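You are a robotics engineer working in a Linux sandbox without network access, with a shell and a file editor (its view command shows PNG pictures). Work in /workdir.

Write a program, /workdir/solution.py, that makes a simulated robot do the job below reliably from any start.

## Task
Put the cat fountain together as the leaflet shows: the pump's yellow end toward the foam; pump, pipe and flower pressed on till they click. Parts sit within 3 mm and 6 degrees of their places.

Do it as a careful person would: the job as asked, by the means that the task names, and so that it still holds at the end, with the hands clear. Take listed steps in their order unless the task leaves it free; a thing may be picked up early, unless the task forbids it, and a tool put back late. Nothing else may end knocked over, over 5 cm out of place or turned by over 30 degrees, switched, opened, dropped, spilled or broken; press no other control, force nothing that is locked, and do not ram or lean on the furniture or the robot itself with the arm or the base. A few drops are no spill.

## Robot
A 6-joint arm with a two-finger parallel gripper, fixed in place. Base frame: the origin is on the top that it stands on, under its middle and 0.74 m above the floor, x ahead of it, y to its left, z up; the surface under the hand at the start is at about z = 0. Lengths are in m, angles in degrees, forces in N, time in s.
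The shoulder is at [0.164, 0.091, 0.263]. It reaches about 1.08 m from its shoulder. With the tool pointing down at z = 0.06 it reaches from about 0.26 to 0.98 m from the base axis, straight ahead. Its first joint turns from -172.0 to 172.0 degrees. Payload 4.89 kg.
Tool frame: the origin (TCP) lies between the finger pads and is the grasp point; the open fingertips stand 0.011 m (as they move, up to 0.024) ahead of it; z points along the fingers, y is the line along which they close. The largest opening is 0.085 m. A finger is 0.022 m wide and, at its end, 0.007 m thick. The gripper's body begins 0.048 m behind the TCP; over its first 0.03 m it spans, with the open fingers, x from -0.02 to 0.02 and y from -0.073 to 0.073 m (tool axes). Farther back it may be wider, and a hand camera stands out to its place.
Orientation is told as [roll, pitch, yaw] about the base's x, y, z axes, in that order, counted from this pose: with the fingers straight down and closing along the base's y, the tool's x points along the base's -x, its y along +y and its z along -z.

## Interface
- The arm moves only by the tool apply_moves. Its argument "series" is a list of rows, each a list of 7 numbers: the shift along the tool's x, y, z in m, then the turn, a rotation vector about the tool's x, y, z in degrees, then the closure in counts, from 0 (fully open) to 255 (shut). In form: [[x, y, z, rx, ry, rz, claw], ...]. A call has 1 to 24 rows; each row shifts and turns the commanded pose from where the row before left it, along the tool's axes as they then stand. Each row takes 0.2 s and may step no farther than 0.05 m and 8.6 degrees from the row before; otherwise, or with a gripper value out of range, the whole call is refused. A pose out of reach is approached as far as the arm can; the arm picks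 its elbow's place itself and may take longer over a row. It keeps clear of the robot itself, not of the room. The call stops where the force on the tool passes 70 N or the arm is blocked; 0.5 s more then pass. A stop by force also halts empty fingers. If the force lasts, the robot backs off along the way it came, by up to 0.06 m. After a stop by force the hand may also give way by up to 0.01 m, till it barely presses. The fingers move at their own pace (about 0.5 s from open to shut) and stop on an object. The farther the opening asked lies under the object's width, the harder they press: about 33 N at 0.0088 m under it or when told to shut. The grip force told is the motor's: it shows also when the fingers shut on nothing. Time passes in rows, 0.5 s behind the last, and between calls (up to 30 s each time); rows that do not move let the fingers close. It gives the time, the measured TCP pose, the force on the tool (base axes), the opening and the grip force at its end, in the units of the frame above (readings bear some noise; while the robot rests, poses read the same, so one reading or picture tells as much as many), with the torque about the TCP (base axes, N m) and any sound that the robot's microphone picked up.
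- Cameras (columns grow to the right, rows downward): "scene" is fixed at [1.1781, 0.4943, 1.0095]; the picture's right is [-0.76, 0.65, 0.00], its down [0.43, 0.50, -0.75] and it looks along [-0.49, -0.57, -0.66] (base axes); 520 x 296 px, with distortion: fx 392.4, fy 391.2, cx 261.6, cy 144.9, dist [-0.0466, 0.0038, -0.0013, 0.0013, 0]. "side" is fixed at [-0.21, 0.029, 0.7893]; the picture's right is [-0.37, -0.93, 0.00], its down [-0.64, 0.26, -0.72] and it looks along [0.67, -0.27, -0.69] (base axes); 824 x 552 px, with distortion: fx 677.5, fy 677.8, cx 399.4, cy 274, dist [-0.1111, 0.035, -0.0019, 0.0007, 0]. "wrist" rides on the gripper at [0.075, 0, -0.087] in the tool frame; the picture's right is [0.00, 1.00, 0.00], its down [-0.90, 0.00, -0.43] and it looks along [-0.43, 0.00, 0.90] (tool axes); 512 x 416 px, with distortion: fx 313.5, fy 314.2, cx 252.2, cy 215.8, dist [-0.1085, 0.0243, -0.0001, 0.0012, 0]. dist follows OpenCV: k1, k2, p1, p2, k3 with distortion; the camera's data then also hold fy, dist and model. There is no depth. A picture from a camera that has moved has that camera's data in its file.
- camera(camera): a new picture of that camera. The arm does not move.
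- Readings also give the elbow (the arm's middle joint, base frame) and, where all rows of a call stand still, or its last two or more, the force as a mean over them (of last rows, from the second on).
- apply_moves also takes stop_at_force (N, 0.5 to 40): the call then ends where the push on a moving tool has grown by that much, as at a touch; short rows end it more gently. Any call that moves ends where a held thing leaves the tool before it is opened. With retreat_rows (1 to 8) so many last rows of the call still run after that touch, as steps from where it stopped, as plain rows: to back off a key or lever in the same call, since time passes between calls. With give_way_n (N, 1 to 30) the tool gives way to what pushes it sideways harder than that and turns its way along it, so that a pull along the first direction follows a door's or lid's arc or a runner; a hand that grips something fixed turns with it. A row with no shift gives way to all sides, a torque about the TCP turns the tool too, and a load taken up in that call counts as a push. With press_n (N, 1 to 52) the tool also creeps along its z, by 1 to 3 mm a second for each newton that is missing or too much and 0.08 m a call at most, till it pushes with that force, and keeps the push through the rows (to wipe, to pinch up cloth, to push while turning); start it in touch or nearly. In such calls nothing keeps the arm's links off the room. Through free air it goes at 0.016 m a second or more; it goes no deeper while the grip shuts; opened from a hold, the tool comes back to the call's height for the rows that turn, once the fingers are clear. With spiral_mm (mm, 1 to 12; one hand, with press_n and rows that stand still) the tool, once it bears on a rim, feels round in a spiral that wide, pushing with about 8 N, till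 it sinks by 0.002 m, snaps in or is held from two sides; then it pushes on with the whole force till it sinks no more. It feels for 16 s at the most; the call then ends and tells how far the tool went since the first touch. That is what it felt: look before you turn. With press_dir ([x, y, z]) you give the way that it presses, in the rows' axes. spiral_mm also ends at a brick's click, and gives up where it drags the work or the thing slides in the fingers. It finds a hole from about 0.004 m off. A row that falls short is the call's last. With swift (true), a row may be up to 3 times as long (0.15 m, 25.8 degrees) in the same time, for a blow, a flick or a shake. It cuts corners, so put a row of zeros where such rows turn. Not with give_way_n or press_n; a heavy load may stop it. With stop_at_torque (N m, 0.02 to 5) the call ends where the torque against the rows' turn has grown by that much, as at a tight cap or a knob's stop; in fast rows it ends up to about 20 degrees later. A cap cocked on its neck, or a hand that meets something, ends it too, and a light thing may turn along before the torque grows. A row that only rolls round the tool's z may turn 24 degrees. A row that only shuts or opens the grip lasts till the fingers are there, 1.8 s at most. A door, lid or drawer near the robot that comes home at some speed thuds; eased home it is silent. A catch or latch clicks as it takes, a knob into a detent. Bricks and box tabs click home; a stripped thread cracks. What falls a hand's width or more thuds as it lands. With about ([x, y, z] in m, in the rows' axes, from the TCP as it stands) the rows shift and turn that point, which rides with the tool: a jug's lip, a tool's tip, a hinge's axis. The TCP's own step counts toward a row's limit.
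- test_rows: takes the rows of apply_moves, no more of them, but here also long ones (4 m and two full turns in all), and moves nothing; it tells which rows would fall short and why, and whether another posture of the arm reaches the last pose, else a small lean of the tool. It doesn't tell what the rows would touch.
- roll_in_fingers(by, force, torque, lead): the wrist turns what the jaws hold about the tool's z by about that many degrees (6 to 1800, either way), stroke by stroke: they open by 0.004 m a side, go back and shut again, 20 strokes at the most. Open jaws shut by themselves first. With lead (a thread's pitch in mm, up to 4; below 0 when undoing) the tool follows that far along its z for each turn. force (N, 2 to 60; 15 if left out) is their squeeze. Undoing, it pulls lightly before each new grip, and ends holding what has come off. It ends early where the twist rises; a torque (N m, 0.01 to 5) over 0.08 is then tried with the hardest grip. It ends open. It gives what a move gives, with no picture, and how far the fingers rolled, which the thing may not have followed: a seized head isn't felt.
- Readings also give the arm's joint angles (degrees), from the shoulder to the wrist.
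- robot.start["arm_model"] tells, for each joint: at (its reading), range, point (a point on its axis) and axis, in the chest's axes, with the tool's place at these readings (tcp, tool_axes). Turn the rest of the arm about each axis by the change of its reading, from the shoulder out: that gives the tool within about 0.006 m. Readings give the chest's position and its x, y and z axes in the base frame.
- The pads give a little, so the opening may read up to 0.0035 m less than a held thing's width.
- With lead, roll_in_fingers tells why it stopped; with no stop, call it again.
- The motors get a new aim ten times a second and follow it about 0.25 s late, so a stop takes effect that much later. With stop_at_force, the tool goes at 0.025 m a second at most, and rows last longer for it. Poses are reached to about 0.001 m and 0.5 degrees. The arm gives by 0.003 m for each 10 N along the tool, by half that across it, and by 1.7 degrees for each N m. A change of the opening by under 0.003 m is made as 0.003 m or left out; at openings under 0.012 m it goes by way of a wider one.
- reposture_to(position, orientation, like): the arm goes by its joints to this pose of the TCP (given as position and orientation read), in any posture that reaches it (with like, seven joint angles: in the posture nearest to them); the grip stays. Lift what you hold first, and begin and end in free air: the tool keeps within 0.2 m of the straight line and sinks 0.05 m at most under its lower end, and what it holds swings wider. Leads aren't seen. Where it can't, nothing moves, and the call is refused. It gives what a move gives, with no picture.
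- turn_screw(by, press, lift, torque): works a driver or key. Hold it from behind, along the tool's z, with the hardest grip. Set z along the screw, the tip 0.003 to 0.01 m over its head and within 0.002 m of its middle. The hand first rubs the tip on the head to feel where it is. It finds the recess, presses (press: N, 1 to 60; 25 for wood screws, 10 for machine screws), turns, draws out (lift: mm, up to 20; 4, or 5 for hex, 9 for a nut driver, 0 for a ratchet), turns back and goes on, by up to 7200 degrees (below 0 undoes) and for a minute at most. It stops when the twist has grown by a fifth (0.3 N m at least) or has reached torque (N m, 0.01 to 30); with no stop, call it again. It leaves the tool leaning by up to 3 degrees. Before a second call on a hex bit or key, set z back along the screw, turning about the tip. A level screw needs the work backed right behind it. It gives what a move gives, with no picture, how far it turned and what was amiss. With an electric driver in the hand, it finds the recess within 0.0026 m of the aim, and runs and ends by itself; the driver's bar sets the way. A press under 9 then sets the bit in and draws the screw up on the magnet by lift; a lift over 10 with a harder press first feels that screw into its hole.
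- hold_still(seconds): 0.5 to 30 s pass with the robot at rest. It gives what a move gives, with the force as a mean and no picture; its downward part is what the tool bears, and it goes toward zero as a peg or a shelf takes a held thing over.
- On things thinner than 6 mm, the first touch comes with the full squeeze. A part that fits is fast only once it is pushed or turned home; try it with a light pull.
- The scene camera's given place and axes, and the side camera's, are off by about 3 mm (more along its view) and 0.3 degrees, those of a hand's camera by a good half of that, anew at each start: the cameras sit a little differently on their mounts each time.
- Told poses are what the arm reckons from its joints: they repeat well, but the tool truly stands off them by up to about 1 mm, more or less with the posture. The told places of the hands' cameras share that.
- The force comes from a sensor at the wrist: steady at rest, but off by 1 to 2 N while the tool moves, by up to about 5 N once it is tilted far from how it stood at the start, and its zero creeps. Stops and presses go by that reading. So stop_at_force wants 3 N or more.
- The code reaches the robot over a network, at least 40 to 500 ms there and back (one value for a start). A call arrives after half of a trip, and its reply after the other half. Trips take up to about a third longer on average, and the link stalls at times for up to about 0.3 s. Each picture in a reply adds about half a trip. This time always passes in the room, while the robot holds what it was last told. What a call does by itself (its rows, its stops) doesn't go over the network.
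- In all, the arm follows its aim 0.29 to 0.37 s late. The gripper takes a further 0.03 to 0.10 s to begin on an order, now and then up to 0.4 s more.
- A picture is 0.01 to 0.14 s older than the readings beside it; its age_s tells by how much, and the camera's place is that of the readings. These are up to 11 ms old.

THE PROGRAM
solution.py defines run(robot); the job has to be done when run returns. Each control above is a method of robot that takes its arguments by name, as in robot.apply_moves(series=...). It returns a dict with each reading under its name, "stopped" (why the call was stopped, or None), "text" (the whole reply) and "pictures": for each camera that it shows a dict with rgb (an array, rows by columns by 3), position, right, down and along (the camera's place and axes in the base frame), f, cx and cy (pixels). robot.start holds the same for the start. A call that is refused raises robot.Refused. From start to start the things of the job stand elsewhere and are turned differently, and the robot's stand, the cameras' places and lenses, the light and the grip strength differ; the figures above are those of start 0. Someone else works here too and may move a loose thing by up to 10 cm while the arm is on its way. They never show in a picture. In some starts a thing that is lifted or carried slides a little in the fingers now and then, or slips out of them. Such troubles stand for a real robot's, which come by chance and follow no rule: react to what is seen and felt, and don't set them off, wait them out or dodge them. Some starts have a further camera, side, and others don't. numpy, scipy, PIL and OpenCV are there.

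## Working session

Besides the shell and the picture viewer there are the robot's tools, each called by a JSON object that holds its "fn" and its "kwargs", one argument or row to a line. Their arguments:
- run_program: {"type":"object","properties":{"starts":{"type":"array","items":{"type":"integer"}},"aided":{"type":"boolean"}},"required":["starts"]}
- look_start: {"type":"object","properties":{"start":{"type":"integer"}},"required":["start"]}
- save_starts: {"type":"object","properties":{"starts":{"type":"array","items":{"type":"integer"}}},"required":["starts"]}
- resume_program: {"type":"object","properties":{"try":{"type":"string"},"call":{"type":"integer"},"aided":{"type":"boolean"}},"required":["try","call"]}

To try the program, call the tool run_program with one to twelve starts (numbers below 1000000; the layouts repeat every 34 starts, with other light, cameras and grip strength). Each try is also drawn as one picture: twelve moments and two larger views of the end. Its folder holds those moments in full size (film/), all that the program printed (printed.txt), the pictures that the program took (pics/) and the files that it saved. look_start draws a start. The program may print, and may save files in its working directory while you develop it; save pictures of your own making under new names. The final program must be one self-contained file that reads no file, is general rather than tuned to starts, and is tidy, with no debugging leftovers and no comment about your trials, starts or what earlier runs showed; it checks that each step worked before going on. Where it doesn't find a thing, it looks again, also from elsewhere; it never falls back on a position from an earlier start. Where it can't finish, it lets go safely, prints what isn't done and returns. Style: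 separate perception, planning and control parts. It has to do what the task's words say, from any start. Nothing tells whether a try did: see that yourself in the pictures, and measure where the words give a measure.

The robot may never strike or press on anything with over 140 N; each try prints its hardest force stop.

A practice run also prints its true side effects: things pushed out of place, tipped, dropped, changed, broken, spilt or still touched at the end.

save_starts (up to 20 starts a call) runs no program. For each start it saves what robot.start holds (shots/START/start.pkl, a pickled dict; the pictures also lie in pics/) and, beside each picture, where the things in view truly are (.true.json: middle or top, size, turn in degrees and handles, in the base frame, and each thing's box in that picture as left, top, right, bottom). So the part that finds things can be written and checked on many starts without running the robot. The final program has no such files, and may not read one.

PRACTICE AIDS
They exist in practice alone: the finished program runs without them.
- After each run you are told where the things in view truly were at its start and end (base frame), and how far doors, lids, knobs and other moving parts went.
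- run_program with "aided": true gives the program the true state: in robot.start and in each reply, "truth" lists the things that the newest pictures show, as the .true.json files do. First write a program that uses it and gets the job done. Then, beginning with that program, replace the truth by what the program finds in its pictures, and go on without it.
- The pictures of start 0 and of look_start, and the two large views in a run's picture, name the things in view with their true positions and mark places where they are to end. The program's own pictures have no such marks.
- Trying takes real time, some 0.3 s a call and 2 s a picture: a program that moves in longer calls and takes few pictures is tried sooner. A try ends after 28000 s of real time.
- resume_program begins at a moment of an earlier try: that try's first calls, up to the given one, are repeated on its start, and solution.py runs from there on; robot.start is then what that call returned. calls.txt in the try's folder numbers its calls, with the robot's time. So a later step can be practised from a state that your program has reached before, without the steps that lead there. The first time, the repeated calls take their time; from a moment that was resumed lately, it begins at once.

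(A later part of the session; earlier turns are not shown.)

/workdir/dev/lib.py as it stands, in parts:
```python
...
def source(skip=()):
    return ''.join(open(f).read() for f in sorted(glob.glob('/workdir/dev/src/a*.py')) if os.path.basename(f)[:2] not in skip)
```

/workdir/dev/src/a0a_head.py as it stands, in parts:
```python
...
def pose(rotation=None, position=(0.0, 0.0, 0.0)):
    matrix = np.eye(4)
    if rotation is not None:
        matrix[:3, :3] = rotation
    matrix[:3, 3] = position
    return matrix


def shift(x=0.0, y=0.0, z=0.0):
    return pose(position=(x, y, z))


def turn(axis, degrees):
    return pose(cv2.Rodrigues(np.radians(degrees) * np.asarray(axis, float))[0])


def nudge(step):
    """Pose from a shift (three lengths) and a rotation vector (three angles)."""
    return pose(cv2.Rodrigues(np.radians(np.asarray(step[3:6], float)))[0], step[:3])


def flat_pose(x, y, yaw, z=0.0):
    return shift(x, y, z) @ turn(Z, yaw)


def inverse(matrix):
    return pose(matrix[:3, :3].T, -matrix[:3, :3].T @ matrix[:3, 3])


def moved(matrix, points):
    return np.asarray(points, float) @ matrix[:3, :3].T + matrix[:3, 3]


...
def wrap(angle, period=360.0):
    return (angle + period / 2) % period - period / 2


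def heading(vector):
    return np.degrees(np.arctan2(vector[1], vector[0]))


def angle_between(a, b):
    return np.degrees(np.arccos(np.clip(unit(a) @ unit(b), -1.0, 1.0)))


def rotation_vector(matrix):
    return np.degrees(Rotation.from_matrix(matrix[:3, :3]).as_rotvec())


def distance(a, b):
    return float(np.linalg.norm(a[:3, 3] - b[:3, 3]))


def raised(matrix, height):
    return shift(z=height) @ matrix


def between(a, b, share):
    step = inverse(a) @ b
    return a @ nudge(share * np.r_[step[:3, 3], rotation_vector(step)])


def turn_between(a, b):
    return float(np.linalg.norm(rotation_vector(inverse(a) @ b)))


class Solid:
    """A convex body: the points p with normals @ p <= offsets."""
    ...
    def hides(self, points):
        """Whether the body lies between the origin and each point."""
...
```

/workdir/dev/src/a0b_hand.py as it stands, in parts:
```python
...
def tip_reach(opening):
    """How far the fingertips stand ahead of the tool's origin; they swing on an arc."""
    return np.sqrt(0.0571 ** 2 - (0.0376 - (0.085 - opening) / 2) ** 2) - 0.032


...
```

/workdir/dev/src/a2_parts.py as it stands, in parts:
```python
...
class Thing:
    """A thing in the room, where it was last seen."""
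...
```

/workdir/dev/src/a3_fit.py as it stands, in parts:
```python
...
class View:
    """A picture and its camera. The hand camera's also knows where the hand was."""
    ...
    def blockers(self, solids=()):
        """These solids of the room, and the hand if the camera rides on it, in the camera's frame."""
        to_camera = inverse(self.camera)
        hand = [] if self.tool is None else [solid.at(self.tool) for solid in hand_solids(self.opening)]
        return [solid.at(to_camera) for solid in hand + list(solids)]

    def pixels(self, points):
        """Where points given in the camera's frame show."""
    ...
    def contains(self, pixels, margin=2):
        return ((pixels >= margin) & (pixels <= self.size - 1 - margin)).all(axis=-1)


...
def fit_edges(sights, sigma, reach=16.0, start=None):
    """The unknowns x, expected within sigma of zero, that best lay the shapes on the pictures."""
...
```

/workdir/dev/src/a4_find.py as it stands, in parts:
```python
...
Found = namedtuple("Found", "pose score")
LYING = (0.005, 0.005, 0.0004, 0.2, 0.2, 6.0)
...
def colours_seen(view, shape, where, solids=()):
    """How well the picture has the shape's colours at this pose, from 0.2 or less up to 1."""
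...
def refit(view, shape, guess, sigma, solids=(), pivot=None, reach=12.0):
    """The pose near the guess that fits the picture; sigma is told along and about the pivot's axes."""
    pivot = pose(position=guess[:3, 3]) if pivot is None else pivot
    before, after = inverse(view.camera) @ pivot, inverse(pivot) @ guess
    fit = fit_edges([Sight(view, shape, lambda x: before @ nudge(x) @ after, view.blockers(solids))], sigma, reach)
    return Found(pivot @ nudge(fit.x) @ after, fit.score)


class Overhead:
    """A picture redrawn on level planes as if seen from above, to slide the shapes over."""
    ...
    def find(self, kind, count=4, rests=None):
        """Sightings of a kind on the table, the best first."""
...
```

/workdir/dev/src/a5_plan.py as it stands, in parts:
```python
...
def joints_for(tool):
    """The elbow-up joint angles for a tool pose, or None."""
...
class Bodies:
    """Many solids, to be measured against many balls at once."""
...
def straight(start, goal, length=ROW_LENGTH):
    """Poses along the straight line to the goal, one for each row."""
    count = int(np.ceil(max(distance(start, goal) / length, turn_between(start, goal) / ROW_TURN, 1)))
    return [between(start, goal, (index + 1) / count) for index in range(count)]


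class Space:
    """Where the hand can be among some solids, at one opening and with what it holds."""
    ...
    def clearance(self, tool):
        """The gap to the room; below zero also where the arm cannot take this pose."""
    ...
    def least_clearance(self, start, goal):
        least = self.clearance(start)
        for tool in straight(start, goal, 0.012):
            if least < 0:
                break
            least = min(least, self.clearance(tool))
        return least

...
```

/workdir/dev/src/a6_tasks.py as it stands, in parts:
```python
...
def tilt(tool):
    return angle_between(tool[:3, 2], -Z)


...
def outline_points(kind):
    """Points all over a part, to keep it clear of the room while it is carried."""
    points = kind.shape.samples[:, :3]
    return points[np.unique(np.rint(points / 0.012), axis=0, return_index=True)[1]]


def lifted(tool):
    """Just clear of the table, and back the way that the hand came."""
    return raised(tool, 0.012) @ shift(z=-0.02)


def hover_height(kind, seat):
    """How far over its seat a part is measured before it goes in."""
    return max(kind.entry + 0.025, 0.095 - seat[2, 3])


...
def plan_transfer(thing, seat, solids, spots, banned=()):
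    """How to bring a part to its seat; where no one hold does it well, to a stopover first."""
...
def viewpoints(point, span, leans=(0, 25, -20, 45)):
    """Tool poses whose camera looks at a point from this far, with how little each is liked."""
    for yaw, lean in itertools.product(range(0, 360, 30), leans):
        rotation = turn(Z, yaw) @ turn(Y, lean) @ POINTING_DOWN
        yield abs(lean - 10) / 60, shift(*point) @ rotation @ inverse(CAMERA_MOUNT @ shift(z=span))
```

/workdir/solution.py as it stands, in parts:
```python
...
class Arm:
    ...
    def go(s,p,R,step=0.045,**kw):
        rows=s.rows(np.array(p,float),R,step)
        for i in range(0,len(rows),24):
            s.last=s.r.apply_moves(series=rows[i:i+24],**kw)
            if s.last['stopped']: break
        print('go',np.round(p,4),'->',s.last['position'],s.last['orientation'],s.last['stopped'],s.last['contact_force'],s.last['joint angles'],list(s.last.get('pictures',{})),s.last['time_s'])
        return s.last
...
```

```bash
cd /workdir/dev; df -h /workdir | tail -1; cat > src/a7_arm.py <<'E'
# ======================================================================================
# Control: the arm
# ======================================================================================

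class Setback(Exception):
    """A step went wrong in a way that looking again may mend."""


class Arm:
    """Moves the hand. Rows build on the commanded pose, so that is tracked here as the aim."""

    GIVE = 0.0003  # metres for each newton along the tool

    def __init__(self, robot):
        self.robot, self.claw, self.clicks = robot, 0, 0
        self._read(robot.start)
        self.aim = self.tool

    def _read(self, reply):
        rotation = Rotation.from_euler("xyz", reply["orientation"], degrees=True).as_matrix()
        self.tool = pose(rotation, reply["position"]) @ POINTING_DOWN
        self.opening, self.force = reply["grip_width"], np.array(reply["contact_force"])
        self.stopped = reply.get("stopped")
        self.clicks += "click" in reply.get("text", "").lower()
        log_reply(self, reply)  #dev

    def _rows(self, start, tools):
        steps = [inverse(a) @ b for a, b in zip([start] + tools, tools)]
        return [[*map(float, step[:3, 3]), *map(float, rotation_vector(step)), self.claw] for step in steps]

    def _send(self, tools, **options):
        self._read(self.robot.apply_moves(series=self._rows(self.aim, tools), **options))
        self.aim = tools[-1]

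    def can_follow(self, tools):
        reply = self.robot.test_rows(series=self._rows(self.aim, tools))
        log("test_rows", reply["text"][:200])  #dev
        return "would fall short" not in reply["text"]

    def follow(self, tools):
        """Goes through free air, a row for each pose."""
        for first in range(0, len(tools), 24):
            self._send(tools[first:first + 24])
            if self.stopped or distance(self.aim, self.tool) > 0.008:
                self.aim = self.tool
                raise Setback(f"the arm stopped on its way ({self.stopped})")
        astray = distance(self.aim, self.tool) > 0.002 or turn_between(self.aim, self.tool) > 1
        self.aim = between(self.aim, self.tool, 1.0 if astray else 0.2)

    def move(self, goal, length=0.02):
        self.follow(straight(self.aim, goal, length))

    def feel(self, goal, force=4.0, length=0.003):
        """Goes straight toward the goal until it touches something; tells whether it did."""
        start = self.aim
        way = goal[:3, 3] - start[:3, 3]
        self._send(straight(start, goal, max(length, np.linalg.norm(way) / 23)), stop_at_force=force)
        if self.stopped:
            self.aim = between(start, goal, (self.tool[:3, 3] - start[:3, 3]) @ way / (way @ way))
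        return bool(self.stopped)

    def press(self, force, rows=8, spiral=None):
        """Pushes straight down, feeling round for the hole if asked to."""
        options = {"press_n": force}
        if tilt(self.aim) > 1:
            options["press_dir"] = [float(part) for part in -self.aim[2, :3]]
        if spiral:
            options["spiral_mm"] = spiral
        self._send([self.aim] * rows, **options)
        push = self.tool[:3, :3].T @ -self.force
        self.aim = self.tool @ shift(*(self.GIVE * push * (0.5, 0.5, 1.0)))

    def ease(self):
        """Takes the push off, without moving what is held."""
        self._send([self.tool])

    def set_opening(self, opening, wait=True):
        self.claw = int(np.clip(round(255 * (1 - opening / WIDEST)), 0, 255))
        if wait:
            self._send([self.aim])


E
cat > src/a4b_eye.py <<'E'
class Room:
    """What is known of the things on the table."""

    def __init__(self, bowl, leaflet):
        self.bowl, self.leaflet = bowl, leaflet
        self.loose, self.seated = [], {}
        self.held = None

    def fountain(self):
        return [self.bowl] + list(self.seated.values())

    def fixtures(self):
        """The leaflet, the wall behind it and the wall of the corner to its left."""
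        walls = Solid.box((-3, 0.08, 0), (3, 1, 3)), Solid.box((-3, -3, 0), (-0.72, 1, 3))
        return ([solid.at(self.leaflet.pose, 0.012) for solid in LEAFLET.shape.solids]
                + [wall.at(self.leaflet.pose) for wall in walls])

    def obstacles(self, but=None):
        solids = self.fixtures() + [solid for thing in self.fountain() if thing is not but for solid in thing.solids()]
        return solids + [solid.at(thing.pose, 0.004) for thing in self.loose if thing is not but
                         for solid in thing.kind.shape.solids]

    def screens(self, but=None):
        """The solids that can hide something."""
        things = [self.leaflet] + self.fountain() + self.loose + ([self.held] if self.held else [])
        return STAND + [solid for thing in things if thing is not but for solid in thing.solids()]

    def cells(self, size):
        """Points of the table in front of the leaflet, as far as the arm reaches."""
        grid = np.array(list(itertools.product(np.arange(-0.56, 0.57, size), np.arange(-0.7, 0.01, size), [0.0])))
        grid = moved(self.leaflet.pose, grid)
        radius = np.linalg.norm(grid[:, :2] - SHOULDER[:2], axis=1)
        return grid[(radius > 0.17) & (radius < 1.08)]

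    def spots(self):
        """Places to put a part down: well inside the table."""
        cells = self.cells(0.05)
        x, y, _ = moved(inverse(self.leaflet.pose), cells).T
        return cells[(np.abs(x) < 0.34) & (y > -0.61) & (y < -0.15), :2]

    def move_fountain(self, change):
        for thing in self.fountain():
            thing.pose = change @ thing.pose


def find_landmarks(views):
    """The bowl, and the leaflet that stands behind it, from the fixed cameras' pictures."""
    bowls = [found for view in views for found in Overhead(view, (0.3, 0.0), 1.0, 0.004, STAND).find(BOWL)]
    if not bowls:
        return None
    bowl = max(bowls, key=lambda found: found.score)
    leaflets = []
    for view in views:
        for found in Overhead(view, bowl.pose[:2, 3], 0.9, 0.008).find(LEAFLET, 10):
            x, y = (inverse(found.pose) @ bowl.pose)[:2, 3]
            if abs(x) < 0.5 and -0.7 < y < -0.12 and inverse(found.pose)[1, 3] < -0.25:
                leaflets.append(found)
    if not leaflets:
        return None
    return bowl, max(leaflets, key=lambda found: found.score)


def calibrate(views, thing, solids):
    """The hand camera's true place on its mount, and a thing's pose, from views all round the thing."""
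    def sight(view):
        return Sight(view, thing.kind.shape,
                     lambda x: inverse(view.told @ nudge(x[3:])) @ thing.pose @ flat_pose(*x[:3]), view.blockers(solids))

    fit = fit_edges([sight(view) for view in views], (0.003, 0.003, 1.5, 0.002, 0.002, 0.002, 0.2, 0.2, 0.2), 10.0)
    return nudge(fit.x[3:]), Found(thing.pose @ flat_pose(*fit.x[:3]), fit.score)


def refit_fountain(view, room, sigma=(0.003, 0.003, 0.0005, 0.15, 0.15, 1.5), reach=12.0):
    """How the bowl with all that is in it has moved from where it was thought to be."""
    pivot = room.bowl.pose
    before = inverse(view.camera) @ pivot

    def sight(thing):
        after = inverse(pivot) @ thing.pose
        return Sight(view, thing.kind.shape, lambda x: before @ nudge(x) @ after, view.blockers(room.screens(thing)))

    fit = fit_edges([sight(thing) for thing in room.fountain()], sigma, reach)
    log("fountain fit", fit.x * [1e3, 1e3, 1e3, 1, 1, 1], fit.score, fit.count, fit.spread * [1e3, 1e3, 1e3, 1, 1, 1])  #dev
    return Found(pivot @ nudge(fit.x) @ inverse(pivot), fit.score)


def nearest_variant(kind, where, near):
    return min((where @ turn(Z, yaw) for yaw in np.arange(0, 360, kind.period)),
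               key=lambda variant: turn_between(variant, near))


E
cat > src/a8_job.py <<'E'
# ======================================================================================
# Control: the job
# ======================================================================================

class Job:
    def __init__(self, robot):
        self.robot, self.arm = robot, Arm(robot)
        self.mount_error = np.eye(4)
        self.room = None
        self.hold = None

    # ---- looking

    def shoot(self, label=""):
        picture = self.robot.camera(camera="wrist")["pictures"]["wrist"]
        view = View(picture, self.arm.tool, self.arm.opening)
        view.camera = view.told @ self.mount_error
        if self.room.held:
            self.room.held.pose = self.arm.tool @ inverse(self.hold.tool)
        log_view(self, picture, view, label)  #dev
        return view

    def space(self, but=None):
        if self.room.held:
            load = moved(inverse(self.hold.tool), outline_points(self.room.held.kind))
            return Space(self.room.obstacles(but), self.hold.width, load)
        return Space(self.room.obstacles(but), WIDEST * (1 - self.arm.claw / 255))

    def travel(self, goal):
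        route = self.space().route(self.arm.aim, goal)
        if route is None:
            raise Setback("there is no clear way")
        self.arm.follow(route)

    def look_at(self, point, span, leans=(0, 25, -20, 45), liking=lambda tool: 0.0, but=None):
        """Brings the hand camera to see a point and takes a picture; None if it cannot get there."""
        space, now, options = self.space(), joints_for(self.arm.aim), []
        for cost, tool in viewpoints(point, span, leans):
            if space.clearance(tool) > 0.03:
                camera = tool @ CAMERA_MOUNT
                target = moved(inverse(camera), [point])
                cost += 3 * any(solid.at(inverse(camera)).hides(target)[0] for solid in self.room.screens(but))
                options.append((cost + liking(tool) + np.abs(joints_for(tool) - now).max() / 200, len(options), tool))
        for *_, tool in sorted(options)[:4]:
            route = space.route(self.arm.aim, tool)
            if route:
                self.arm.follow(route)
                return self.shoot("look")
        return None

    def get_bearings(self):
        views = [View(picture) for name, picture in self.robot.start["pictures"].items() if name != "wrist"]
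        bowl, leaflet = find_landmarks(views)
        log("landmarks", bowl.score, leaflet.score)  #dev
        self.room = room = Room(Thing(BOWL, bowl.pose), Thing(LEAFLET, leaflet.pose))
        self.arm.set_opening(WIDEST, wait=False)
        centre = moved(room.bowl.pose, (0, 0, 0.04))
        views = []
        for _ in range(3):
            def liking(tool):
                return sum(max(0.0, 100 - turn_between(tool, view.tool)) / 30 for view in views)
            views.append(self.look_at(centre, 0.26, (0, 25), liking, room.bowl))
            if len(views) == 1:
                found = Overhead(views[0], centre, 0.2, 0.002, room.screens(room.bowl)).find(BOWL)
                log("bowl", [f.score for f in found])  #dev
                room.bowl.pose = found[0].pose
        self.mount_error, found = calibrate(views, room.bowl, room.screens(room.bowl))
        log("mount", self.mount_error[:3, 3] * 1e3, rotation_vector(self.mount_error), found.score)  #dev
        room.bowl.pose = flat_pose(*found.pose[:2, 3], heading(found.pose[:2, 0]))

    def survey(self):
        room = self.room
        cells = room.cells(0.04)
        unseen = np.ones(len(cells))
        closeness = np.exp(-(spatial.distance.cdist(cells, cells) / 0.22) ** 2)
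        worth = np.exp(-(np.linalg.norm(cells - room.bowl.pose[:3, 3], axis=1) / 0.7) ** 2)
        sightings = []
        for _ in range(9):
            index = np.argmax(closeness @ (unseen * worth) * (0.3 + unseen))
            view = self.look_at(cells[index] + 0.03 * Z, 0.42)
            unseen[closeness[index] > 0.85] = 0
            if view is None:
                continue
            loose, room.loose = room.loose, []
            screens = room.screens()
            seen = moved(inverse(view.camera), cells)
            unseen[view.contains(view.pixels(seen), 35) & (seen[:, 2] < 0.6)
                   & ~np.any([solid.hides(seen) for solid in view.blockers(screens[:4])], axis=0)] = 0
            overhead = Overhead(view, cells[index], 0.45, 0.002, screens)
            for kind in {step.kind for step in STEPS}:
                found = overhead.find(kind, 4, kind.rests)
                log("  ", kind.name, [(round(f.score, 2), off_truth(kind, f.pose)) for f in found[:4]])  #dev
                sightings += [(f.score / (0.6 if kind is PIPE else 1), kind, f.pose) for f in found]
            for score, kind, where in sorted(sightings, key=lambda sighting: -sighting[0]):
                wanted = sum(step.kind is kind for step in STEPS) > sum(thing.kind is kind for thing in room.loose)
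                others = Bodies([solid for thing in room.fountain() + room.loose for solid in thing.solids()])
                points = moved(where, outline_points(kind)) * (1, 1, 0) + 0.0035 * Z
                if score > 0.35 and wanted and others.gap(np.c_[points, np.zeros(len(points))]) > 0:
                    room.loose.append(Thing(kind, where))
            log("survey", [(t.kind.name, off_truth(t.kind, t.pose)) for t in room.loose], unseen.mean())  #dev
            if len(room.loose) == len(STEPS):
                return

    # ---- taking a part

    def confirm(self, thing, wide):
        """Measures a loose part from where the hand is; tells how far it was from where it was thought to be."""
        view = self.shoot("confirm " + thing.kind.name)
        kind, screens = thing.kind, self.room.screens(thing)
        rest = min(kind.rests, key=lambda rest: angle_between(rest[2, :3], thing.pose[2, :3]))
        found = [refit(view, kind.shape, thing.pose, LYING, screens)]
        found = [Found(found[0].pose, found[0].score * colours_seen(view, kind.shape, found[0].pose, screens))]
        if wide:
            found += Overhead(view, thing.pose[:2, 3], 0.2, 0.0015, screens).find(kind, 3, [rest])
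        log("confirm", kind.name, [(round(f.score, 2), off_truth(kind, f.pose)) for f in found])  #dev
        best = max(found, key=lambda f: f.score)
        if best.score < found[0].score + 0.03:
            best = found[0]
        before, thing.pose = thing.pose, best.pose
        thing.pose = nearest_variant(kind, thing.pose, before) if rest[2, 2] > 0.99 else thing.pose
        return distance(before, thing.pose) < 0.012 and turn_between(before, thing.pose) < 12

    def take(self, thing, transfer):
        arm, hold = self.arm, transfer.hold
        arm.set_opening(transfer.opening, wait=False)
        space, pick = self.space(), thing.pose @ hold.tool
        back = next((back for back in (0.11, 0.08, 0.06) if space.least_clearance(
            pick @ shift(z=-back), pick @ shift(z=-BACK_OFF)) > 0.002), BACK_OFF)
        self.travel(pick @ shift(z=-back))
        if not self.confirm(thing, True):
            raise Setback("the part lies elsewhere")
        arm.move(thing.pose @ hold.tool @ shift(z=-BACK_OFF))
        if not self.confirm(thing, False):
            raise Setback("the part lies elsewhere")
        pick = thing.pose @ hold.tool
        arm.move(pick @ shift(z=-BACK_OFF + 0.005))
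        if arm.feel(pick, 6.0, 0.005):
            arm.move(pick @ shift(z=-BACK_OFF))
            raise Setback("the fingers met something")
        arm.set_opening(hold.width - 0.006 if thing.kind.soft else 0.0)
        log("gripped", arm.opening, hold.width)  #dev
        self.room.loose.remove(thing)
        self.room.held, self.hold = thing, hold
        arm.follow([raised(arm.aim, 0.006), raised(arm.aim, 0.012), lifted(arm.aim)])
        self.measure_held(self.shoot("lifted"))

    def measure_held(self, view):
        thing = self.room.held
        pivot = view.tool @ shift(z=tip_reach(self.hold.width) - PAD)
        found = refit(view, thing.kind.shape, thing.pose, (0.002, 0.0006, 0.002, 0.7, 2.5, 1.5),
                      self.room.screens(thing), pivot, 16.0)
        change = inverse(pivot) @ found.pose @ inverse(thing.pose) @ pivot
        log("held", thing.kind.name, change[:3, 3] * 1e3, rotation_vector(change), found.score)  #dev
        thing.pose = found.pose
        self.hold = self.hold._replace(tool=inverse(found.pose) @ view.tool)

    # ---- putting it down

    def let_go(self, opening):
        arm, thing = self.arm, self.room.held
        thing.pose = arm.tool @ inverse(self.hold.tool)
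        arm.set_opening(opening)
        self.room.held = None
        arm.move(arm.aim @ shift(z=-BACK_OFF), 0.015)

    def put_down(self, transfer):
        arm, thing = self.arm, self.room.held
        self.travel(lifted(transfer.target @ self.hold.tool))
        self.measure_held(self.shoot("over stopover"))
        arm.move(raised(transfer.target, 0.008) @ self.hold.tool)
        arm.feel(raised(transfer.target, -0.003) @ self.hold.tool, 4.0, 0.002)
        self.let_go(transfer.release)
        thing.pose = transfer.target
        self.room.loose.append(thing)

    def insert(self, step, transfer):
        arm, room, kind, thing = self.arm, self.room, step.kind, self.room.held
        seat = inverse(room.bowl.pose) @ transfer.target
        for height in (hover_height(kind, transfer.target), kind.entry + 0.008):
            goal = raised(room.bowl.pose @ seat, height) @ self.hold.tool
            self.travel(goal) if height > kind.entry + 0.01 else arm.move(goal)
            view = self.shoot("hover " + kind.name)
            self.measure_held(view)
            room.move_fountain(refit_fountain(view, room).pose)
            room.move_fountain(flat_pose(*room.bowl.pose[:2, 3], heading(room.bowl.pose[:2, 0])) @ inverse(room.bowl.pose))
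            log("bowl", off_truth(BOWL, room.bowl.pose))  #dev
        target = room.bowl.pose @ seat

        def report(what):
            offset = inverse(target) @ arm.tool @ inverse(self.hold.tool)
            log(what, kind.name, offset[:3, 3] * 1e3, rotation_vector(offset), arm.force, arm.stopped)  #dev
            return offset[2, 3]

        arm.move(raised(target, kind.entry + 0.005) @ self.hold.tool)
        report("above")
        arm.feel(raised(target, -0.008) @ self.hold.tool)
        height = report("touch")
        if height > (0.005 if kind.clicks else 0.003):
            self.shoot("stuck")
            arm.press(25 if kind.clicks else 9, spiral=4)
            report("spiral")
        elif kind.clicks:
            for force in (10, 20, 32):
                arm.press(force)
                report("press")
        arm.ease()
        report("eased")
        self.shoot("seated")
        self.let_go(transfer.release)
        room.seated[step.name] = thing
        arm.move(raised(arm.aim, 0.04))
        view = self.shoot("check " + kind.name)
        room.move_fountain(refit_fountain(view, room).pose)
        found = refit(view, kind.shape, thing.pose, (0.002, 0.002, 0.002, 1, 1, 2), room.screens(thing))
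        offset = inverse(room.bowl.pose @ seat) @ found.pose
        log("check", kind.name, offset[:3, 3] * 1e3, rotation_vector(offset), found.score)  #dev
        thing.pose = found.pose

    def do(self, step):
        room = self.room
        for _ in range(5):
            thing = next(thing for thing in room.loose if thing.kind is step.kind)
            transfer, final = plan_transfer(thing, room.bowl.pose @ step.seat, room.obstacles(thing), room.spots())
            log("PLAN", step.name, final, transfer.cost, tilt(thing.pose @ transfer.hold.tool), tilt(transfer.target @ transfer.hold.tool))  #dev
            try:
                self.take(thing, transfer)
            except Setback as setback:
                log("SETBACK", setback)  #dev
                if room.held:
                    raise
                continue
            if final:
                return self.insert(step, transfer)
            self.put_down(transfer)


def run(robot):
    job = Job(robot)
    job.get_bearings()
    job.survey()
    for step in STEPS:
        job.do(step)
E
cat > devhooks.py <<'E'


# ---- dev hooks
import pickle, time
np.set_printoptions(suppress=True, precision=2, linewidth=200)
NAMES={'fountain bowl':'bowl','fountain pump':'pump','foam strainer':'foam','riser pipe':'pipe','filter holder':'holder','carbon filter':'filter','drinking dish':'dish','flower spout':'flower'}
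DEV = dict(truth={}, n=0, t=0.0)
def log(*a):
    print(f"[{DEV['t']:.0f}]", *[round(float(x), 4) if isinstance(x, (float, np.floating)) else x for x in a], flush=True)
def note_truth(reply):
    T = reply.get('truth') or []
    T = T.get('things', []) if isinstance(T, dict) else T
    for t in T:
        if t.get('name') in NAMES:
            L = DEV['truth'].setdefault(NAMES[t['name']], [])
            L.insert(0, t); del L[(6 if t['name'] == 'carbon filter' else 1):]
def log_reply(arm, reply):
    DEV['t'] = reply.get('time_s', 0.0); note_truth(reply)
    known = ('time_s', 'position', 'orientation', 'contact_force', 'ft_torque', 'grip_width', 'finger_force', 'joint', 'elbow', 'chest', 'mean force', 'truth')
    extra = [l for l in reply.get('text', '').split('\n') if l.strip() and not l.startswith(known)]
    if extra and DEV['t']: log('   >', ' / '.join(extra)[:420].replace("the commanded pose now lies on the row's line, as far along as the tool got", ''))
def off_truth(kind, where):
    L = DEV['truth'].get(kind.name)
    if not L: return None
    c = moved(where, (0, 0, {'pipe': .0375}.get(kind.name, 0.0)))
    t = min(L, key=lambda t: np.linalg.norm(c[:2] - t['centre'][:2]))
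    yaw = heading(where[:2, 2] if abs(where[2, 2]) < .5 else where[:2, 0])
    return '%.1f,%.1f,%.0f' % (*((c[:2] - t['centre'][:2]) * 1e3), wrap(yaw - t['yaw'], 360 if abs(where[2, 2]) < .5 else kind.period))
def log_view(job, picture, view, label):
    DEV['n'] += 1; r = job.room
    pickle.dump(dict(picture={k: v for k, v in picture.items() if k != 'rgb'}, png=cv2.imencode('.png', picture['rgb'])[1], tool=view.tool, opening=view.opening, mount=job.mount_error, label=label,
        bowl=r.bowl.pose, leaflet=r.leaflet.pose, loose=[(t.kind.name, t.pose) for t in r.loose], seated=[(n, t.kind.name, t.pose) for n, t in r.seated.items()],
        held=r.held and (r.held.kind.name, r.held.pose), hold=job.hold and tuple(job.hold), truth={k: list(v) for k, v in DEV['truth'].items()}), open('v%03d.pkl' % DEV['n'], 'wb'))
    log('view', DEV['n'], label)
class Spy:
    def __init__(s, robot): s.r = robot
    def __getattr__(s, name): return getattr(s.r, name)
    def camera(s, **k):
        d = s.r.camera(**k); note_truth(d); return d
_run = run
def run(robot):
    _run(Spy(robot))
E
cat > build.py <<'E'
import sys,re,lib
src=lib.source()
if 'final' in sys.argv:
    src=''.join(l for l in src.splitlines(True) if not l.rstrip().endswith('#dev'))
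else:
    src+=open('/workdir/dev/devhooks.py').read()
    for a in sys.argv[1:]: src+=open(a).read()
compile(src,'solution.py','exec')
open('/workdir/solution.py','w').write(src); print(len(src.splitlines()),'lines')
E
mv src/a4_find.py src/a4a_find.py; python3 build.py
```

```text
/dev/vda        252G  1.7G   80G   3% /
1477 lines
```

{"fn": "run_program", "kwargs": {
  "starts": [36],
  "aided": true
}}

```text
start 36: the program ran to its end; ended at 339 s after 191 calls; force stops 0; side effects: none; picture: runs/008_start36/film.png
truly, at the start (base frame, m): fountain bowl middle [0.36, -0.399, 0.035], turned 10.0 degrees; foam strainer middle [0.45, -0.007, 0.014], turned 66.0 degrees; filter holder middle [0.152, -0.649, 0.015], turned 46.0 degrees; carbon filter middle [0.32, -0.602, 0.008], turned -172.0 degrees; carbon filter middle [0.497, -0.63, 0.008], turned 4.0 degrees; drinking dish middle [0.418, -0.169, 0.017], turned 163.0 degrees; fountain pump middle [0.161, -0.327, 0.02], turned -63.0 degrees; riser pipe middle [0.351, -0.728, 0.011], turned 25.0 degrees; flower spout middle [0.458, -0.758, 0.014], turned 130.0 degrees
truly, at the end (base frame, m): fountain bowl middle [0.359, -0.398, 0.035], turned 9.0 degrees; foam strainer middle [0.397, -0.392, 0.02], turned 9.0 degrees; filter holder middle [0.358, -0.398, 0.063], turned 9.0 degrees; carbon filter middle [0.411, -0.389, 0.06], turned -171.0 degrees; carbon filter middle [0.303, -0.407, 0.06], turned 9.0 degrees; drinking dish middle [0.358, -0.398, 0.081], turned -171.0 degrees; fountain pump middle [0.359, -0.398, 0.026], turned 9.0 degrees; riser pipe middle [0.358, -0.398, 0.077], turned -157.0 degrees; flower spout middle [0.463, -0.822, 0.014], turned 131.0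 degrees; leaflet middle [0.649, -0.503, 0.133], turned -95.0 degrees
ew 56 hover dish
[281] held dish [-0.17 -0.06 -0.48] [ 0.03 -0.86  0.06] 0.6846
[281] fountain fit [0. 0. 0. 0. 0. 0.] 0.0 0 [3.   3.   0.5  0.15 0.15 1.5 ]
[281] bowl -1.2,0.5,0
[283] above dish [-0.51  0.47 52.68] [-0.22  0.02  0.09] [ 2.1 -0.1 -1.6] None
[288]    > stopped in row 20: the force on the tool changed by as much as was asked; 
[288] touch dish [-0.28  0.23  0.39] [-0.22 -0.08  0.09] [ 0.8  0.7 -2. ] stopped in row 20: the force on the tool changed by as much as was asked; the commanded pose now lies on the row's line, as far along as the tool got
[289] eased dish [-0.28  0.23  0.69] [-0.22 -0.08  0.09] [ 0.7  0.7 -2.1] None
[289] view 57 seated
[293] view 58 check dish
[293] fountain fit [ 0.15  0.1  -0.66  0.   -0.05 -0.06] 0.6656 457 [0.23 0.26 0.32 0.14 0.13 0.11]
[293] check dish [ 0.32  1.12 -1.43] [ 0.06 -0.59 -0.03] 0.7714
[293] PLAN flower True 0.0046 0.004 0.0506
[298] view 59 confirm flower
[298] confirm flower [(np.float64(0.61), '-0.7,-0.5,-0'), (np.float64(0.61), '-0.7,-0.4,-0')]
[300] view 60 confirm flower
[300] confirm flower [(np.float64(0.0), '-4.8,66.8,-0')]
[305] gripped 0.0 0.0475
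[307] view 61 lifted
[307] held flower [-0.41 -0.   -0.21] [-0.01  0.02  0.07] 0.0204
[311] view 62 hover flower
[311] held flower [-0.56  0.11 -0.25] [-0.01  0.03  0.22] 0.098
[311] fountain fit [-0.44 -0.11 -0.14  0.03 -0.02 -0.09] 0.5329 466 [0.15 0.24 0.24 0.14 0.13 0.11]
[311] bowl -1.5,0.5,1
[312] view 63 hover flower
[312] held flower [ 2.49 -0.03  1.06] [ 0.   -0.36 -0.04] 0.066
[312] fountain fit [ 0.51 -4.11 -0.9   0.05 -0.01  1.19] 0.2109 622 [0.15 0.32 0.21 0.13 0.14 0.17]
[312] bowl -0.3,-3.6,5
[314] above flower [-0.04 -2.09 12.79] [-0.11 -0.02 -0.06] [1.  0.1 0.1] None
[315]    > stopped in row 4: the force on the tool changed by as much as was asked; 
[315] touch flower [ 0.11 -2.47  8.29] [-0.21 -0.02 -0.06] [0.8 0.  0.5] stopped in row 4: the force on the tool changed by as much as was asked; the commanded pose now lies on the row's line, as far along as the tool got
[315] view 64 stuck
[333]    > the tool went since the first touch: [0.0024, 0.0006, 0.0]
[333] spiral flower [ 4.78 -1.92  8.01] [-0.21  0.08 -0.06] [-0.6 -0.1  7.1] None
[334] eased flower [ 4.54 -2.14  8.11] [-0.21  0.08  0.04] [ 0.6 -0.2  5.2] None
[334] view 65 seated
[339] view 66 check flower
[339] fountain fit [ 1.89  0.57 -0.05  0.    0.02 -0.11] 0.0385 1067 [0.3  0.43 0.45 0.15 0.14 0.36]
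[339] check flower [34.24 -4.62 10.22] [-0.23  0.27  1.68] 0.0837
```

```bash
cd /workdir; wc -l dev/src/*; cat > dev/show.sh <<'E'
#!/bin/bash
sed -e 's/np.float64//g' -e "s/stopped in row [0-9]*: the force on the tool changed by as much as was asked;.*/TOUCH/" /workdir/runs/$1*/printed.txt | grep -v '\] view '
E
chmod +x dev/show.sh; dev/show.sh 008 | cut -c1-210 | head -170
```

```text
  131 dev/src/a0a_head.py
   38 dev/src/a0b_hand.py
  114 dev/src/a1_shapes.py
  170 dev/src/a2_parts.py
  161 dev/src/a3_fit.py
  116 dev/src/a4a_find.py
   91 dev/src/a4b_eye.py
  167 dev/src/a5_plan.py
  123 dev/src/a6_tasks.py
   82 dev/src/a7_arm.py
  242 dev/src/a8_job.py
 1435 total
[0] landmarks 0.5301 0.8134
[9] bowl [(0.6171932999986084), (0.48403796097758944), (0.4750552769883189), (0.3553116504923037)]
[19] mount [-0.21 -0.29  3.45] [-0.06  0.05 -0.03] 0.7388
[22]    filter [((0.82), '-1.8,-0.9,0'), ((0.78), '-2.0,-0.4,-0')]
[22]    foam [((0.12), '-341.5,-659.1,67'), ((0.1), '-250.4,-601.1,69'), ((0.1), '-320.9,-679.0,69'), ((0.1), '-282.3,-340.9,52')]
[22]    pump [((0.69), '-2.2,-0.6,-0'), ((0.2), '323.6,-262.6,157')]
[22]    pipe [((0.44), '-119.0,123.3,109'), ((0.38), '-230.2,50.5,-164'), ((0.37), '-213.3,60.5,5'), ((0.32), '-37.8,113.1,5')]
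[22]    dish [((0.43), '-2.3,-1.6,-0'), ((0.3), '-273.4,-475.3,63'), ((0.3), '-264.2,-464.7,62'), ((0.21), '-260.4,-486.0,54')]
[22]    flower [((0.67), '-1.7,-0.9,1')]
[22]    holder [((0.78), '-2.5,-1.4,-0')]
[22] survey [('filter', '-1.8,-0.9,0'), ('holder', '-2.5,-1.4,-0'), ('filter', '-2.0,-0.4,-0'), ('pump', '-2.2,-0.6,-0'), ('flower', '-1.7,-0.9,1'), ('dish', '-2.3,-1.6,-0')] 0.6323
[32]    filter [((0.05), '-98.7,747.1,-8'), ((0.04), '-156.6,493.2,-6'), ((0.03), '-157.2,558.2,-9'), ((0.03), '276.3,799.4,-4')]
[32]    foam [((0.53), '-1.0,-0.6,4')]
[32]    pump [((0.02), '11.8,287.1,62'), ((0.02), '12.4,317.4,63'), ((0.02), '12.3,305.1,62'), ((0.02), '11.2,265.2,63')]
[32]    pipe [((0.33), '26.8,639.2,-41'), ((0.33), '143.1,498.3,46'), ((0.3), '-17.4,515.3,-48'), ((0.29), '8.1,591.5,5')]
[32]    dish [((0.7), '-0.7,-0.8,-0')]
[32]    flower [((0.04), '-46.0,584.7,-12')]
[32]    holder [((0.3), '262.9,476.5,-63')]
[32] survey [('filter', '-1.8,-0.9,0'), ('holder', '-2.5,-1.4,-0'), ('filter', '-2.0,-0.4,-0'), ('dish', '-0.7,-0.8,-0'), ('pump', '-2.2,-0.6,-0'), ('flower', '-1.7,-0.9,1'), ('foam', '-1.0,-0.6,4')] 0.4624
[41]    filter [((0.76), '-2.4,-0.5,0')]
[41]    foam [((0.42), '-454.6,-1134.1,-67'), ((0.13), '-451.1,-1110.3,-82'), ((0.09), '-252.7,-618.0,66'), ((0.07), '-282.3,-589.4,80')]
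[41]    pump [((0.09), '152.4,-312.0,-18'), ((0.04), '189.2,-739.3,149')]
[41]    pipe [((0.4), '-1.2,-0.6,-1'), ((0.4), '-122.5,115.3,108'), ((0.37), '-162.9,154.6,-65'), ((0.35), '-205.8,155.2,24')]
[41]    dish [((0.33), '-268.9,-495.0,62'), ((0.18), '-357.6,-573.9,63'), ((0.15), '-361.0,-567.2,57'), ((0.12), '-266.1,-490.4,37')]
[41]    flower [((0.06), '-252.0,123.8,12'), ((0.06), '-277.5,150.9,-10'), ((0.06), '-287.6,162.8,-10'), ((0.04), '-308.5,113.2,-9')]
[41]    holder [((0.81), '-2.1,-0.1,-0')]
[41] survey [('filter', '-1.8,-0.9,0'), ('holder', '-2.1,-0.1,-0'), ('filter', '-2.0,-0.4,-0'), ('dish', '-0.7,-0.8,-0'), ('pump', '-2.2,-0.6,-0'), ('pipe', '-1.2,-0.6,-1'), ('flower', '-1.7,-0.9,1'), ('foam', 
[41] PLAN pump True 0.0929 4.9984 5.0
[50] confirm pump [((0.64), '-0.5,-0.2,0'), ((0.64), '-0.5,-0.2,0'), ((0.27), '-0.8,3.6,92')]
[53] confirm pump [((0.65), '-0.1,-0.4,-0')]
[58] gripped 0.036 0.036
[60] held pump [-1.23  0.4  -0.28] [-0.21  4.02 -0.06] 0.514
[64] held pump [-0.48  0.37  0.55] [-0.01 -0.56 -0.05] 0.6157
[64] fountain fit [ 0.56  0.26  0.18 -0.02  0.09  0.04] 0.7547 269 [0.13 0.12 0.17 0.14 0.12 0.12]
[64] bowl -0.9,0.4,-0
[66] held pump [-0.4  -0.12  0.27] [-0.09 -0.47 -0.28] 0.5436
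[66] fountain fit [ 0.64  0.04 -0.07  0.01  0.   -0.12] 0.7235 83 [0.18 0.22 0.16 0.15 0.15 0.55]
[66] bowl -0.3,0.5,-0
[67] above pump [-0.24 -0.3  15.02] [-0.08  0.2  -0.1 ] [ 1.   0.3 -0.3] None
[69]    > TOUCH
[69] touch pump [ 0.25 -0.38  3.42] [-0.08  0.2  -0.1 ] [0.9 0.8 1.3] TOUCH
[71] press pump [ 0.48 -0.3   2.61] [ 0.12  0.3  -0.11] [1.  2.6 9. ] None
[74] press pump [ 0.5  -0.42  2.41] [ 0.12  0.4  -0.11] [ 2.8  3.2 19.7] None
[76]    > heard: snap
[76] press pump [1.16 0.06 0.52] [ 0.02 -0.   -0.11] [ 1.6  8.5 30.5] None
[77] eased pump [1.11 0.16 0.52] [ 0.02  0.1  -0.11] [2.9 0.2 5. ] None
[83] fountain fit [-0.71 -0.28 -0.12 -0.    0.17  0.06] 0.7002 531 [0.1  0.1  0.14 0.14 0.11 0.1 ]
[83] check pump [0.89 0.08 0.25] [ 0.15 -0.08 -0.68] 0.6664
[83] PLAN foam True 0.0459 0.0008 0.1658
[87] confirm foam [((0.58), '-0.9,-0.1,0'), ((0.59), '-0.8,-0.1,0')]
[89] confirm foam [((0.54), '-0.7,0.4,-0')]
[94] gripped 0.0296 0.036
[96] held foam [-0.49 -0.    0.13] [-0.01 -0.71  0.04] 0.5866
[100] held foam [ 0.56 -0.   -1.93] [ 0.01  2.55 -0.1 ] 0.6541
[100] fountain fit [-0.32 -0.1   0.2  -0.01 -0.02  0.04] 0.7198 441 [0.13 0.1  0.19 0.14 0.13 0.13]
[100] bowl -1.2,-0.0,-0
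[102] held foam [-1.19  0.   -1.1 ] [ 0.02 -0.09 -0.09] 0.8032
[102] fountain fit [ 0.45  0.03 -0.16  0.02  0.01  0.13] 0.6495 236 [0.11 0.1  0.16 0.14 0.14 0.23]
[102] bowl -0.8,0.1,-0
[103] above foam [ 0.27 -0.5  15.04] [-0.03  0.04  0.21] [ 0.9  0.5 -0.1] None
[105]    > TOUCH
[105] touch foam [ 0.27 -0.5   4.74] [-0.03  0.04  0.21] [0.8 0.  0.6] TOUCH
[107]    > the tool went since the first touch: [0.0, 0.0, -0.0008] / stopped in row 5: the held thing left the tool; the commanded pose is now the measured one
[107] spiral foam [ 0.65 -0.67  3.34] [-0.03  0.04  0.21] [1.1 0.5 1.5] stopped in row 5: the held thing left the tool; the commanded pose is now the measured one
[108] eased foam [ 0.55 -0.65  3.44] [-0.03  0.04  0.21] [1.2 0.4 1.2] None
[112] fountain fit [-0.12  0.08  0.05  0.    0.02 -0.11] 0.6562 464 [0.13 0.1  0.16 0.14 0.13 0.13]
[112] check foam [-0.53 -0.1   1.75] [-0.09 -0.04  0.17] 0.7495
[112] PLAN pipe True 2.611 49.9951 42.5823
[117] confirm pipe [((0.43), '0.3,0.5,-0'), ((0.43), '0.3,0.5,-0'), ((0.39), '8.5,4.0,-1'), ((0.3), '-3.8,-1.5,180')]
[119] confirm pipe [((0.41), '0.3,0.7,-0')]
[125] gripped 0.0179 0.018
[126] held pipe [-0.29  0.35  1.2 ] [ 0.11 -0.12 -0.83] 0.5249
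[132] held pipe [-0.64  0.2  -0.04] [-0.02 -0.26 -0.14] 0.445
[132] fountain fit [ 0.37  0.2  -0.38  0.1   0.02 -0.03] 0.5649 515 [0.21 0.11 0.17 0.13 0.11 0.16]
[132] bowl -0.6,0.4,-0
[134] held pipe [-0.02  0.12 -1.14] [-0.03  0.6  -0.  ] 0.4262
[134] fountain fit [ 0.01  0.04 -0.25  0.06  0.09 -0.04] 0.5412 421 [0.21 0.09 0.12 0.13 0.1  0.14]
[134] bowl -0.6,0.4,-0
[135] above pipe [-1.03  0.63 12.92] [ 0.26  0.1  -0.09] [-1.8 -0.2  1.1] None
[136]    > TOUCH
[136] touch pipe [-0.69  0.14  8.98] [0.19 0.2  0.05] [-1.1 -1.  -0.1] TOUCH
[155]    > the tool went since the first touch: [-0.0036, 0.0015, -0.0021]
[155] spiral pipe [-3.38  0.76  1.33] [-1.05 -0.61  3.79] [ 1.7 -9.6  7.1] None
[156] eased pipe [-3.47  0.77  1.8 ] [-0.76 -0.5   3.86] [ 1.8 -6.9  4. ] None
[161] fountain fit [-0.37  0.09 -0.42  0.13  0.01  0.14] 0.4469 634 [0.26 0.11 0.18 0.13 0.11 0.14]
[161] check pipe [ 0.42 -0.15  3.67] [-0.24 -0.5   3.85] 0.5965
[161] PLAN filter holder True 0.0694 0.0302 0.1358
[164] confirm holder [((0.9), '-1.1,0.3,-0'), ((0.9), '-1.1,0.3,-0'), ((0.34), '-37.0,35.1,-0')]
[167] confirm holder [((0.88), '-0.8,0.4,-0')]
[173] gripped 0.032 0.032
[174] held holder [0.07 0.14 0.06] [-0.15 -0.02  0.02] 0.8516
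[178] held holder [0.57 0.08 0.07] [ 0.01 -0.04 -0.01] 0.7959
[178] fountain fit [0. 0. 0. 0. 0. 0.] 0.0 0 [3.   3.   0.5  0.15 0.15 1.5 ]
[178] bowl -1.0,0.5,-0
[180] held holder [-0.35 -0.17 -0.28] [ 0.05 -0.02  0.01] 0.8001
[180] fountain fit [-0.38 -0.83  0.06  0.01 -0.   -0.12] 0.0 0 [3.   3.   0.5  0.15 0.15 1.5 ]
[180] bowl -1.2,-0.4,-0
[181] above holder [ 0.23 -0.73 66.24] [-0.18  0.1   0.  ] [ 0.4  0.6 -0.7] None
[186]    > TOUCH
[186] touch holder [ 0.23 -0.73  2.64] [-0.18  0.1   0.  ] [ 1.1 -0.3  0.8] TOUCH
[188] eased holder [ 0.15 -0.61  2.64] [-0.18  0.1   0.  ] [ 0.7 -0.4  0.8] None
[192] fountain fit [ 0.29  0.   -0.42  0.05  0.11  0.01] 0.7032 826 [0.12 0.14 0.17 0.12 0.1  0.08]
[192] check holder [ 0.03 -0.56  2.6 ] [ 0.   -0.07  0.03] 0.7643
[192] PLAN first filter True 0.0155 0.0059 0.1155
[195] confirm filter [((0.84), '-0.9,-0.5,0'), ((0.84), '-0.9,-0.5,0')]
[197] confirm filter [((0.82), '-0.9,-0.6,0')]
[203] gripped 0.042 0.042
[205] held filter [-0.06  0.22 -0.31] [ 0.06 -0.44 -0.22] 0.7663
[208] held filter [-0.07  0.01  0.2 ] [0.13 0.12 0.05] 0.7383
[208] fountain fit [-0.12  0.04 -0.08  0.04  0.12  0.  ] 0.6685 471 [0.16 0.13 0.2  0.11 0.12 0.09]
[208] bowl -1.1,-0.3,-0
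[210] held filter [ 0.32 -0.21 -0.2 ] [0.05 0.02 0.03] 0.7939
[210] fountain fit [ 0.68 -0.03  0.01 -0.02  0.06 -0.04] 0.6591 402 [0.17 0.12 0.16 0.11 0.11 0.09]
[210] bowl -0.4,-0.3,-0
[211] above filter [-0.71 -0.06 22.98] [-0.1  -0.06  0.1 ] [ 1.5  1.  -0.1] None
[214]    > TOUCH
[214] touch filter [-0.2  -0.05  2.08] [-0.1  -0.06  0.1 ] [1.1 0.7 0.3] TOUCH
[215] eased filter [-0.2  -0.05  2.18] [-0.1  -0.06  0.1 ] [0.7 0.5 0.1] None
[220] fountain fit [-0.43 -0.18 -0.23  0.02  0.24 -0.01] 0.687 855 [0.13 0.12 0.17 0.12 0.1  0.06]
[220] check filter [-0.06 -0.27  1.15] [-0.28 -0.03 -0.05] 0.8355
[220] PLAN second filter True 0.018 0.0185 0.242
[222] confirm filter [((0.84), '-0.9,-0.3,-0'), ((0.84), '-0.9,-0.3,-0')]
[225] confirm filter [((0.83), '-0.5,-0.5,-0')]
[230] gripped 0.042 0.042
[231] held filter [-0.08  0.5   0.53] [0.   0.53 0.18] 0.7038
[235] held filter [ 0.02 -0.2  -0.4 ] [ 0.04 -0.34 -0.08] 0.701
[235] fountain fit [ 1.75 -0.21 -0.39 -0.02  0.06 -0.49] 0.5491 207 [0.22 0.29 0.25 0.14 0.13 0.19]
[235] bowl 1.0,-0.4,-1
[236] held filter [ 0.09 -0.46  0.23] [0.12 0.25 0.02] 0.7578
[236] fountain fit [ 0.2   0.09 -0.45 -0.03  0.    0.22] 0.5659 115 [0.24 0.33 0.24 0.14 0.14 0.25]
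[236] bowl 1.2,-0.3,-1
[238] above filter [-0.57  0.06 23.05] [0.03 0.26 0.1 ] [ 0.6  0.3 -0.5] None
[240]    > TOUCH
[240] touch filter [-0.21 -0.2   7.15] [0.03 0.26 0.1 ] [ 1.  -0.7  1. ] TOUCH
[258]    > the tool went since the first touch: [-0.0037, 0.0011, -0.005]
[258] spiral filter [-4.07  1.89  1.28] [ 1.13  0.46 -0.19] [-0.2  1.6  7.8] None
[259] eased filter [-3.93  1.72  1.43] [ 1.03  0.36 -0.19] [0.6 1.1 2.2] None
[263] fountain fit [-3.05  2.35 -0.08 -0.02  0.01 -0.13] 0.5483 473 [0.16 0.26 0.22 0.13 0.12 0.17]
[263] check filter [-0.54 -1.1   2.24] [0.36 0.56 0.01] 0.7411
[263] PLAN dish True 0.059 0.0322 0.016
[266] confirm dish [((0.81), '-0.6,-0.9,-0'), ((0.82), '-0.6,-0.9,-0')]
[269] confirm dish [((0.68), '-0.7,-1.2,-0')]
[275] gripped 0.0439 0.044
[276] held dish [ 0.14  0.03 -1.47] [-0.22  1.   -0.27] 0.7464
[280] held dish [0.17 0.22 0.29] [ 0.07  0.28 -0.04] 0.6479
[280] fountain fit [0. 0. 0. 0. 0. 0.] 0.0 0 [3.   3.   0.5  0.15 0.15 1.5 ]
[280] bowl -1.2,0.5,0
[281] held dish [-0.17 -0.06 -0.48] [ 0.03 -0.86  0.06] 0.6846
[281] fountain fit [0. 0. 0. 0. 0. 0.] 0.0 0 [3.   3.   0.5  0.15 0.15 1.5 ]
[281] bowl -1.2,0.5,0
[283] above dish [-0.51  0.47 52.68] [-0.22  0.02  0.09] [ 2.1 -0.1 -1.6] None
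[288]    > TOUCH
[288] touch dish [-0.28  0.23  0.39] [-0.22 -0.08  0.09] [ 0.8  0.7 -2. ] TOUCH
[289] eased dish [-0.28  0.23  0.69] [-0.22 -0.08  0.09] [ 0.7  0.7 -2.1] None
[293] fountain fit [ 0.15  0.1  -0.66  0.   -0.05 -0.06] 0.6656 457 [0.23 0.26 0.32 0.14 0.13 0.11]
[293] check dish [ 0.32  1.12 -1.43] [ 0.06 -0.59 -0.03] 0.7714
[293] PLAN flower True 0.0046 0.004 0.0506
[298] confirm flower [((0.61), '-0.7,-0.5,-0'), ((0.61), '-0.7,-0.4,-0')]
[300] confirm flower [((0.0), '-4.8,66.8,-0')]
[305] gripped 0.0 0.0475
[307] held flower [-0.41 -0.   -0.21] [-0.01  0.02  0.07] 0.0204
[311] held flower [-0.56  0.11 -0.25] [-0.01  0.03  0.22] 0.098
[311] fountain fit [-0.44 -0.11 -0.14  0.03 -0.02 -0.09] 0.5329 466 [0.15 0.24 0.24 0.14 0.13 0.11]
[311] bowl -1.5,0.5,1
[312] held flower [ 2.49 -0.03  1.06] [ 0.   -0.36 -0.04] 0.066
[312] fountain fit [ 0.51 -4.11 -0.9   0.05 -0.01  1.19] 0.2109 622 [0.15 0.32 0.21 0.13 0.14 0.17]
[312] bowl -0.3,-3.6,5
[314] above flower [-0.04 -2.09 12.79] [-0.11 -0.02 -0.06] [1.  0.1 0.1] None
[315]    > TOUCH
[315] touch flower [ 0.11 -2.47  8.29] [-0.21 -0.02 -0.06] [0.8 0.  0.5] TOUCH
```

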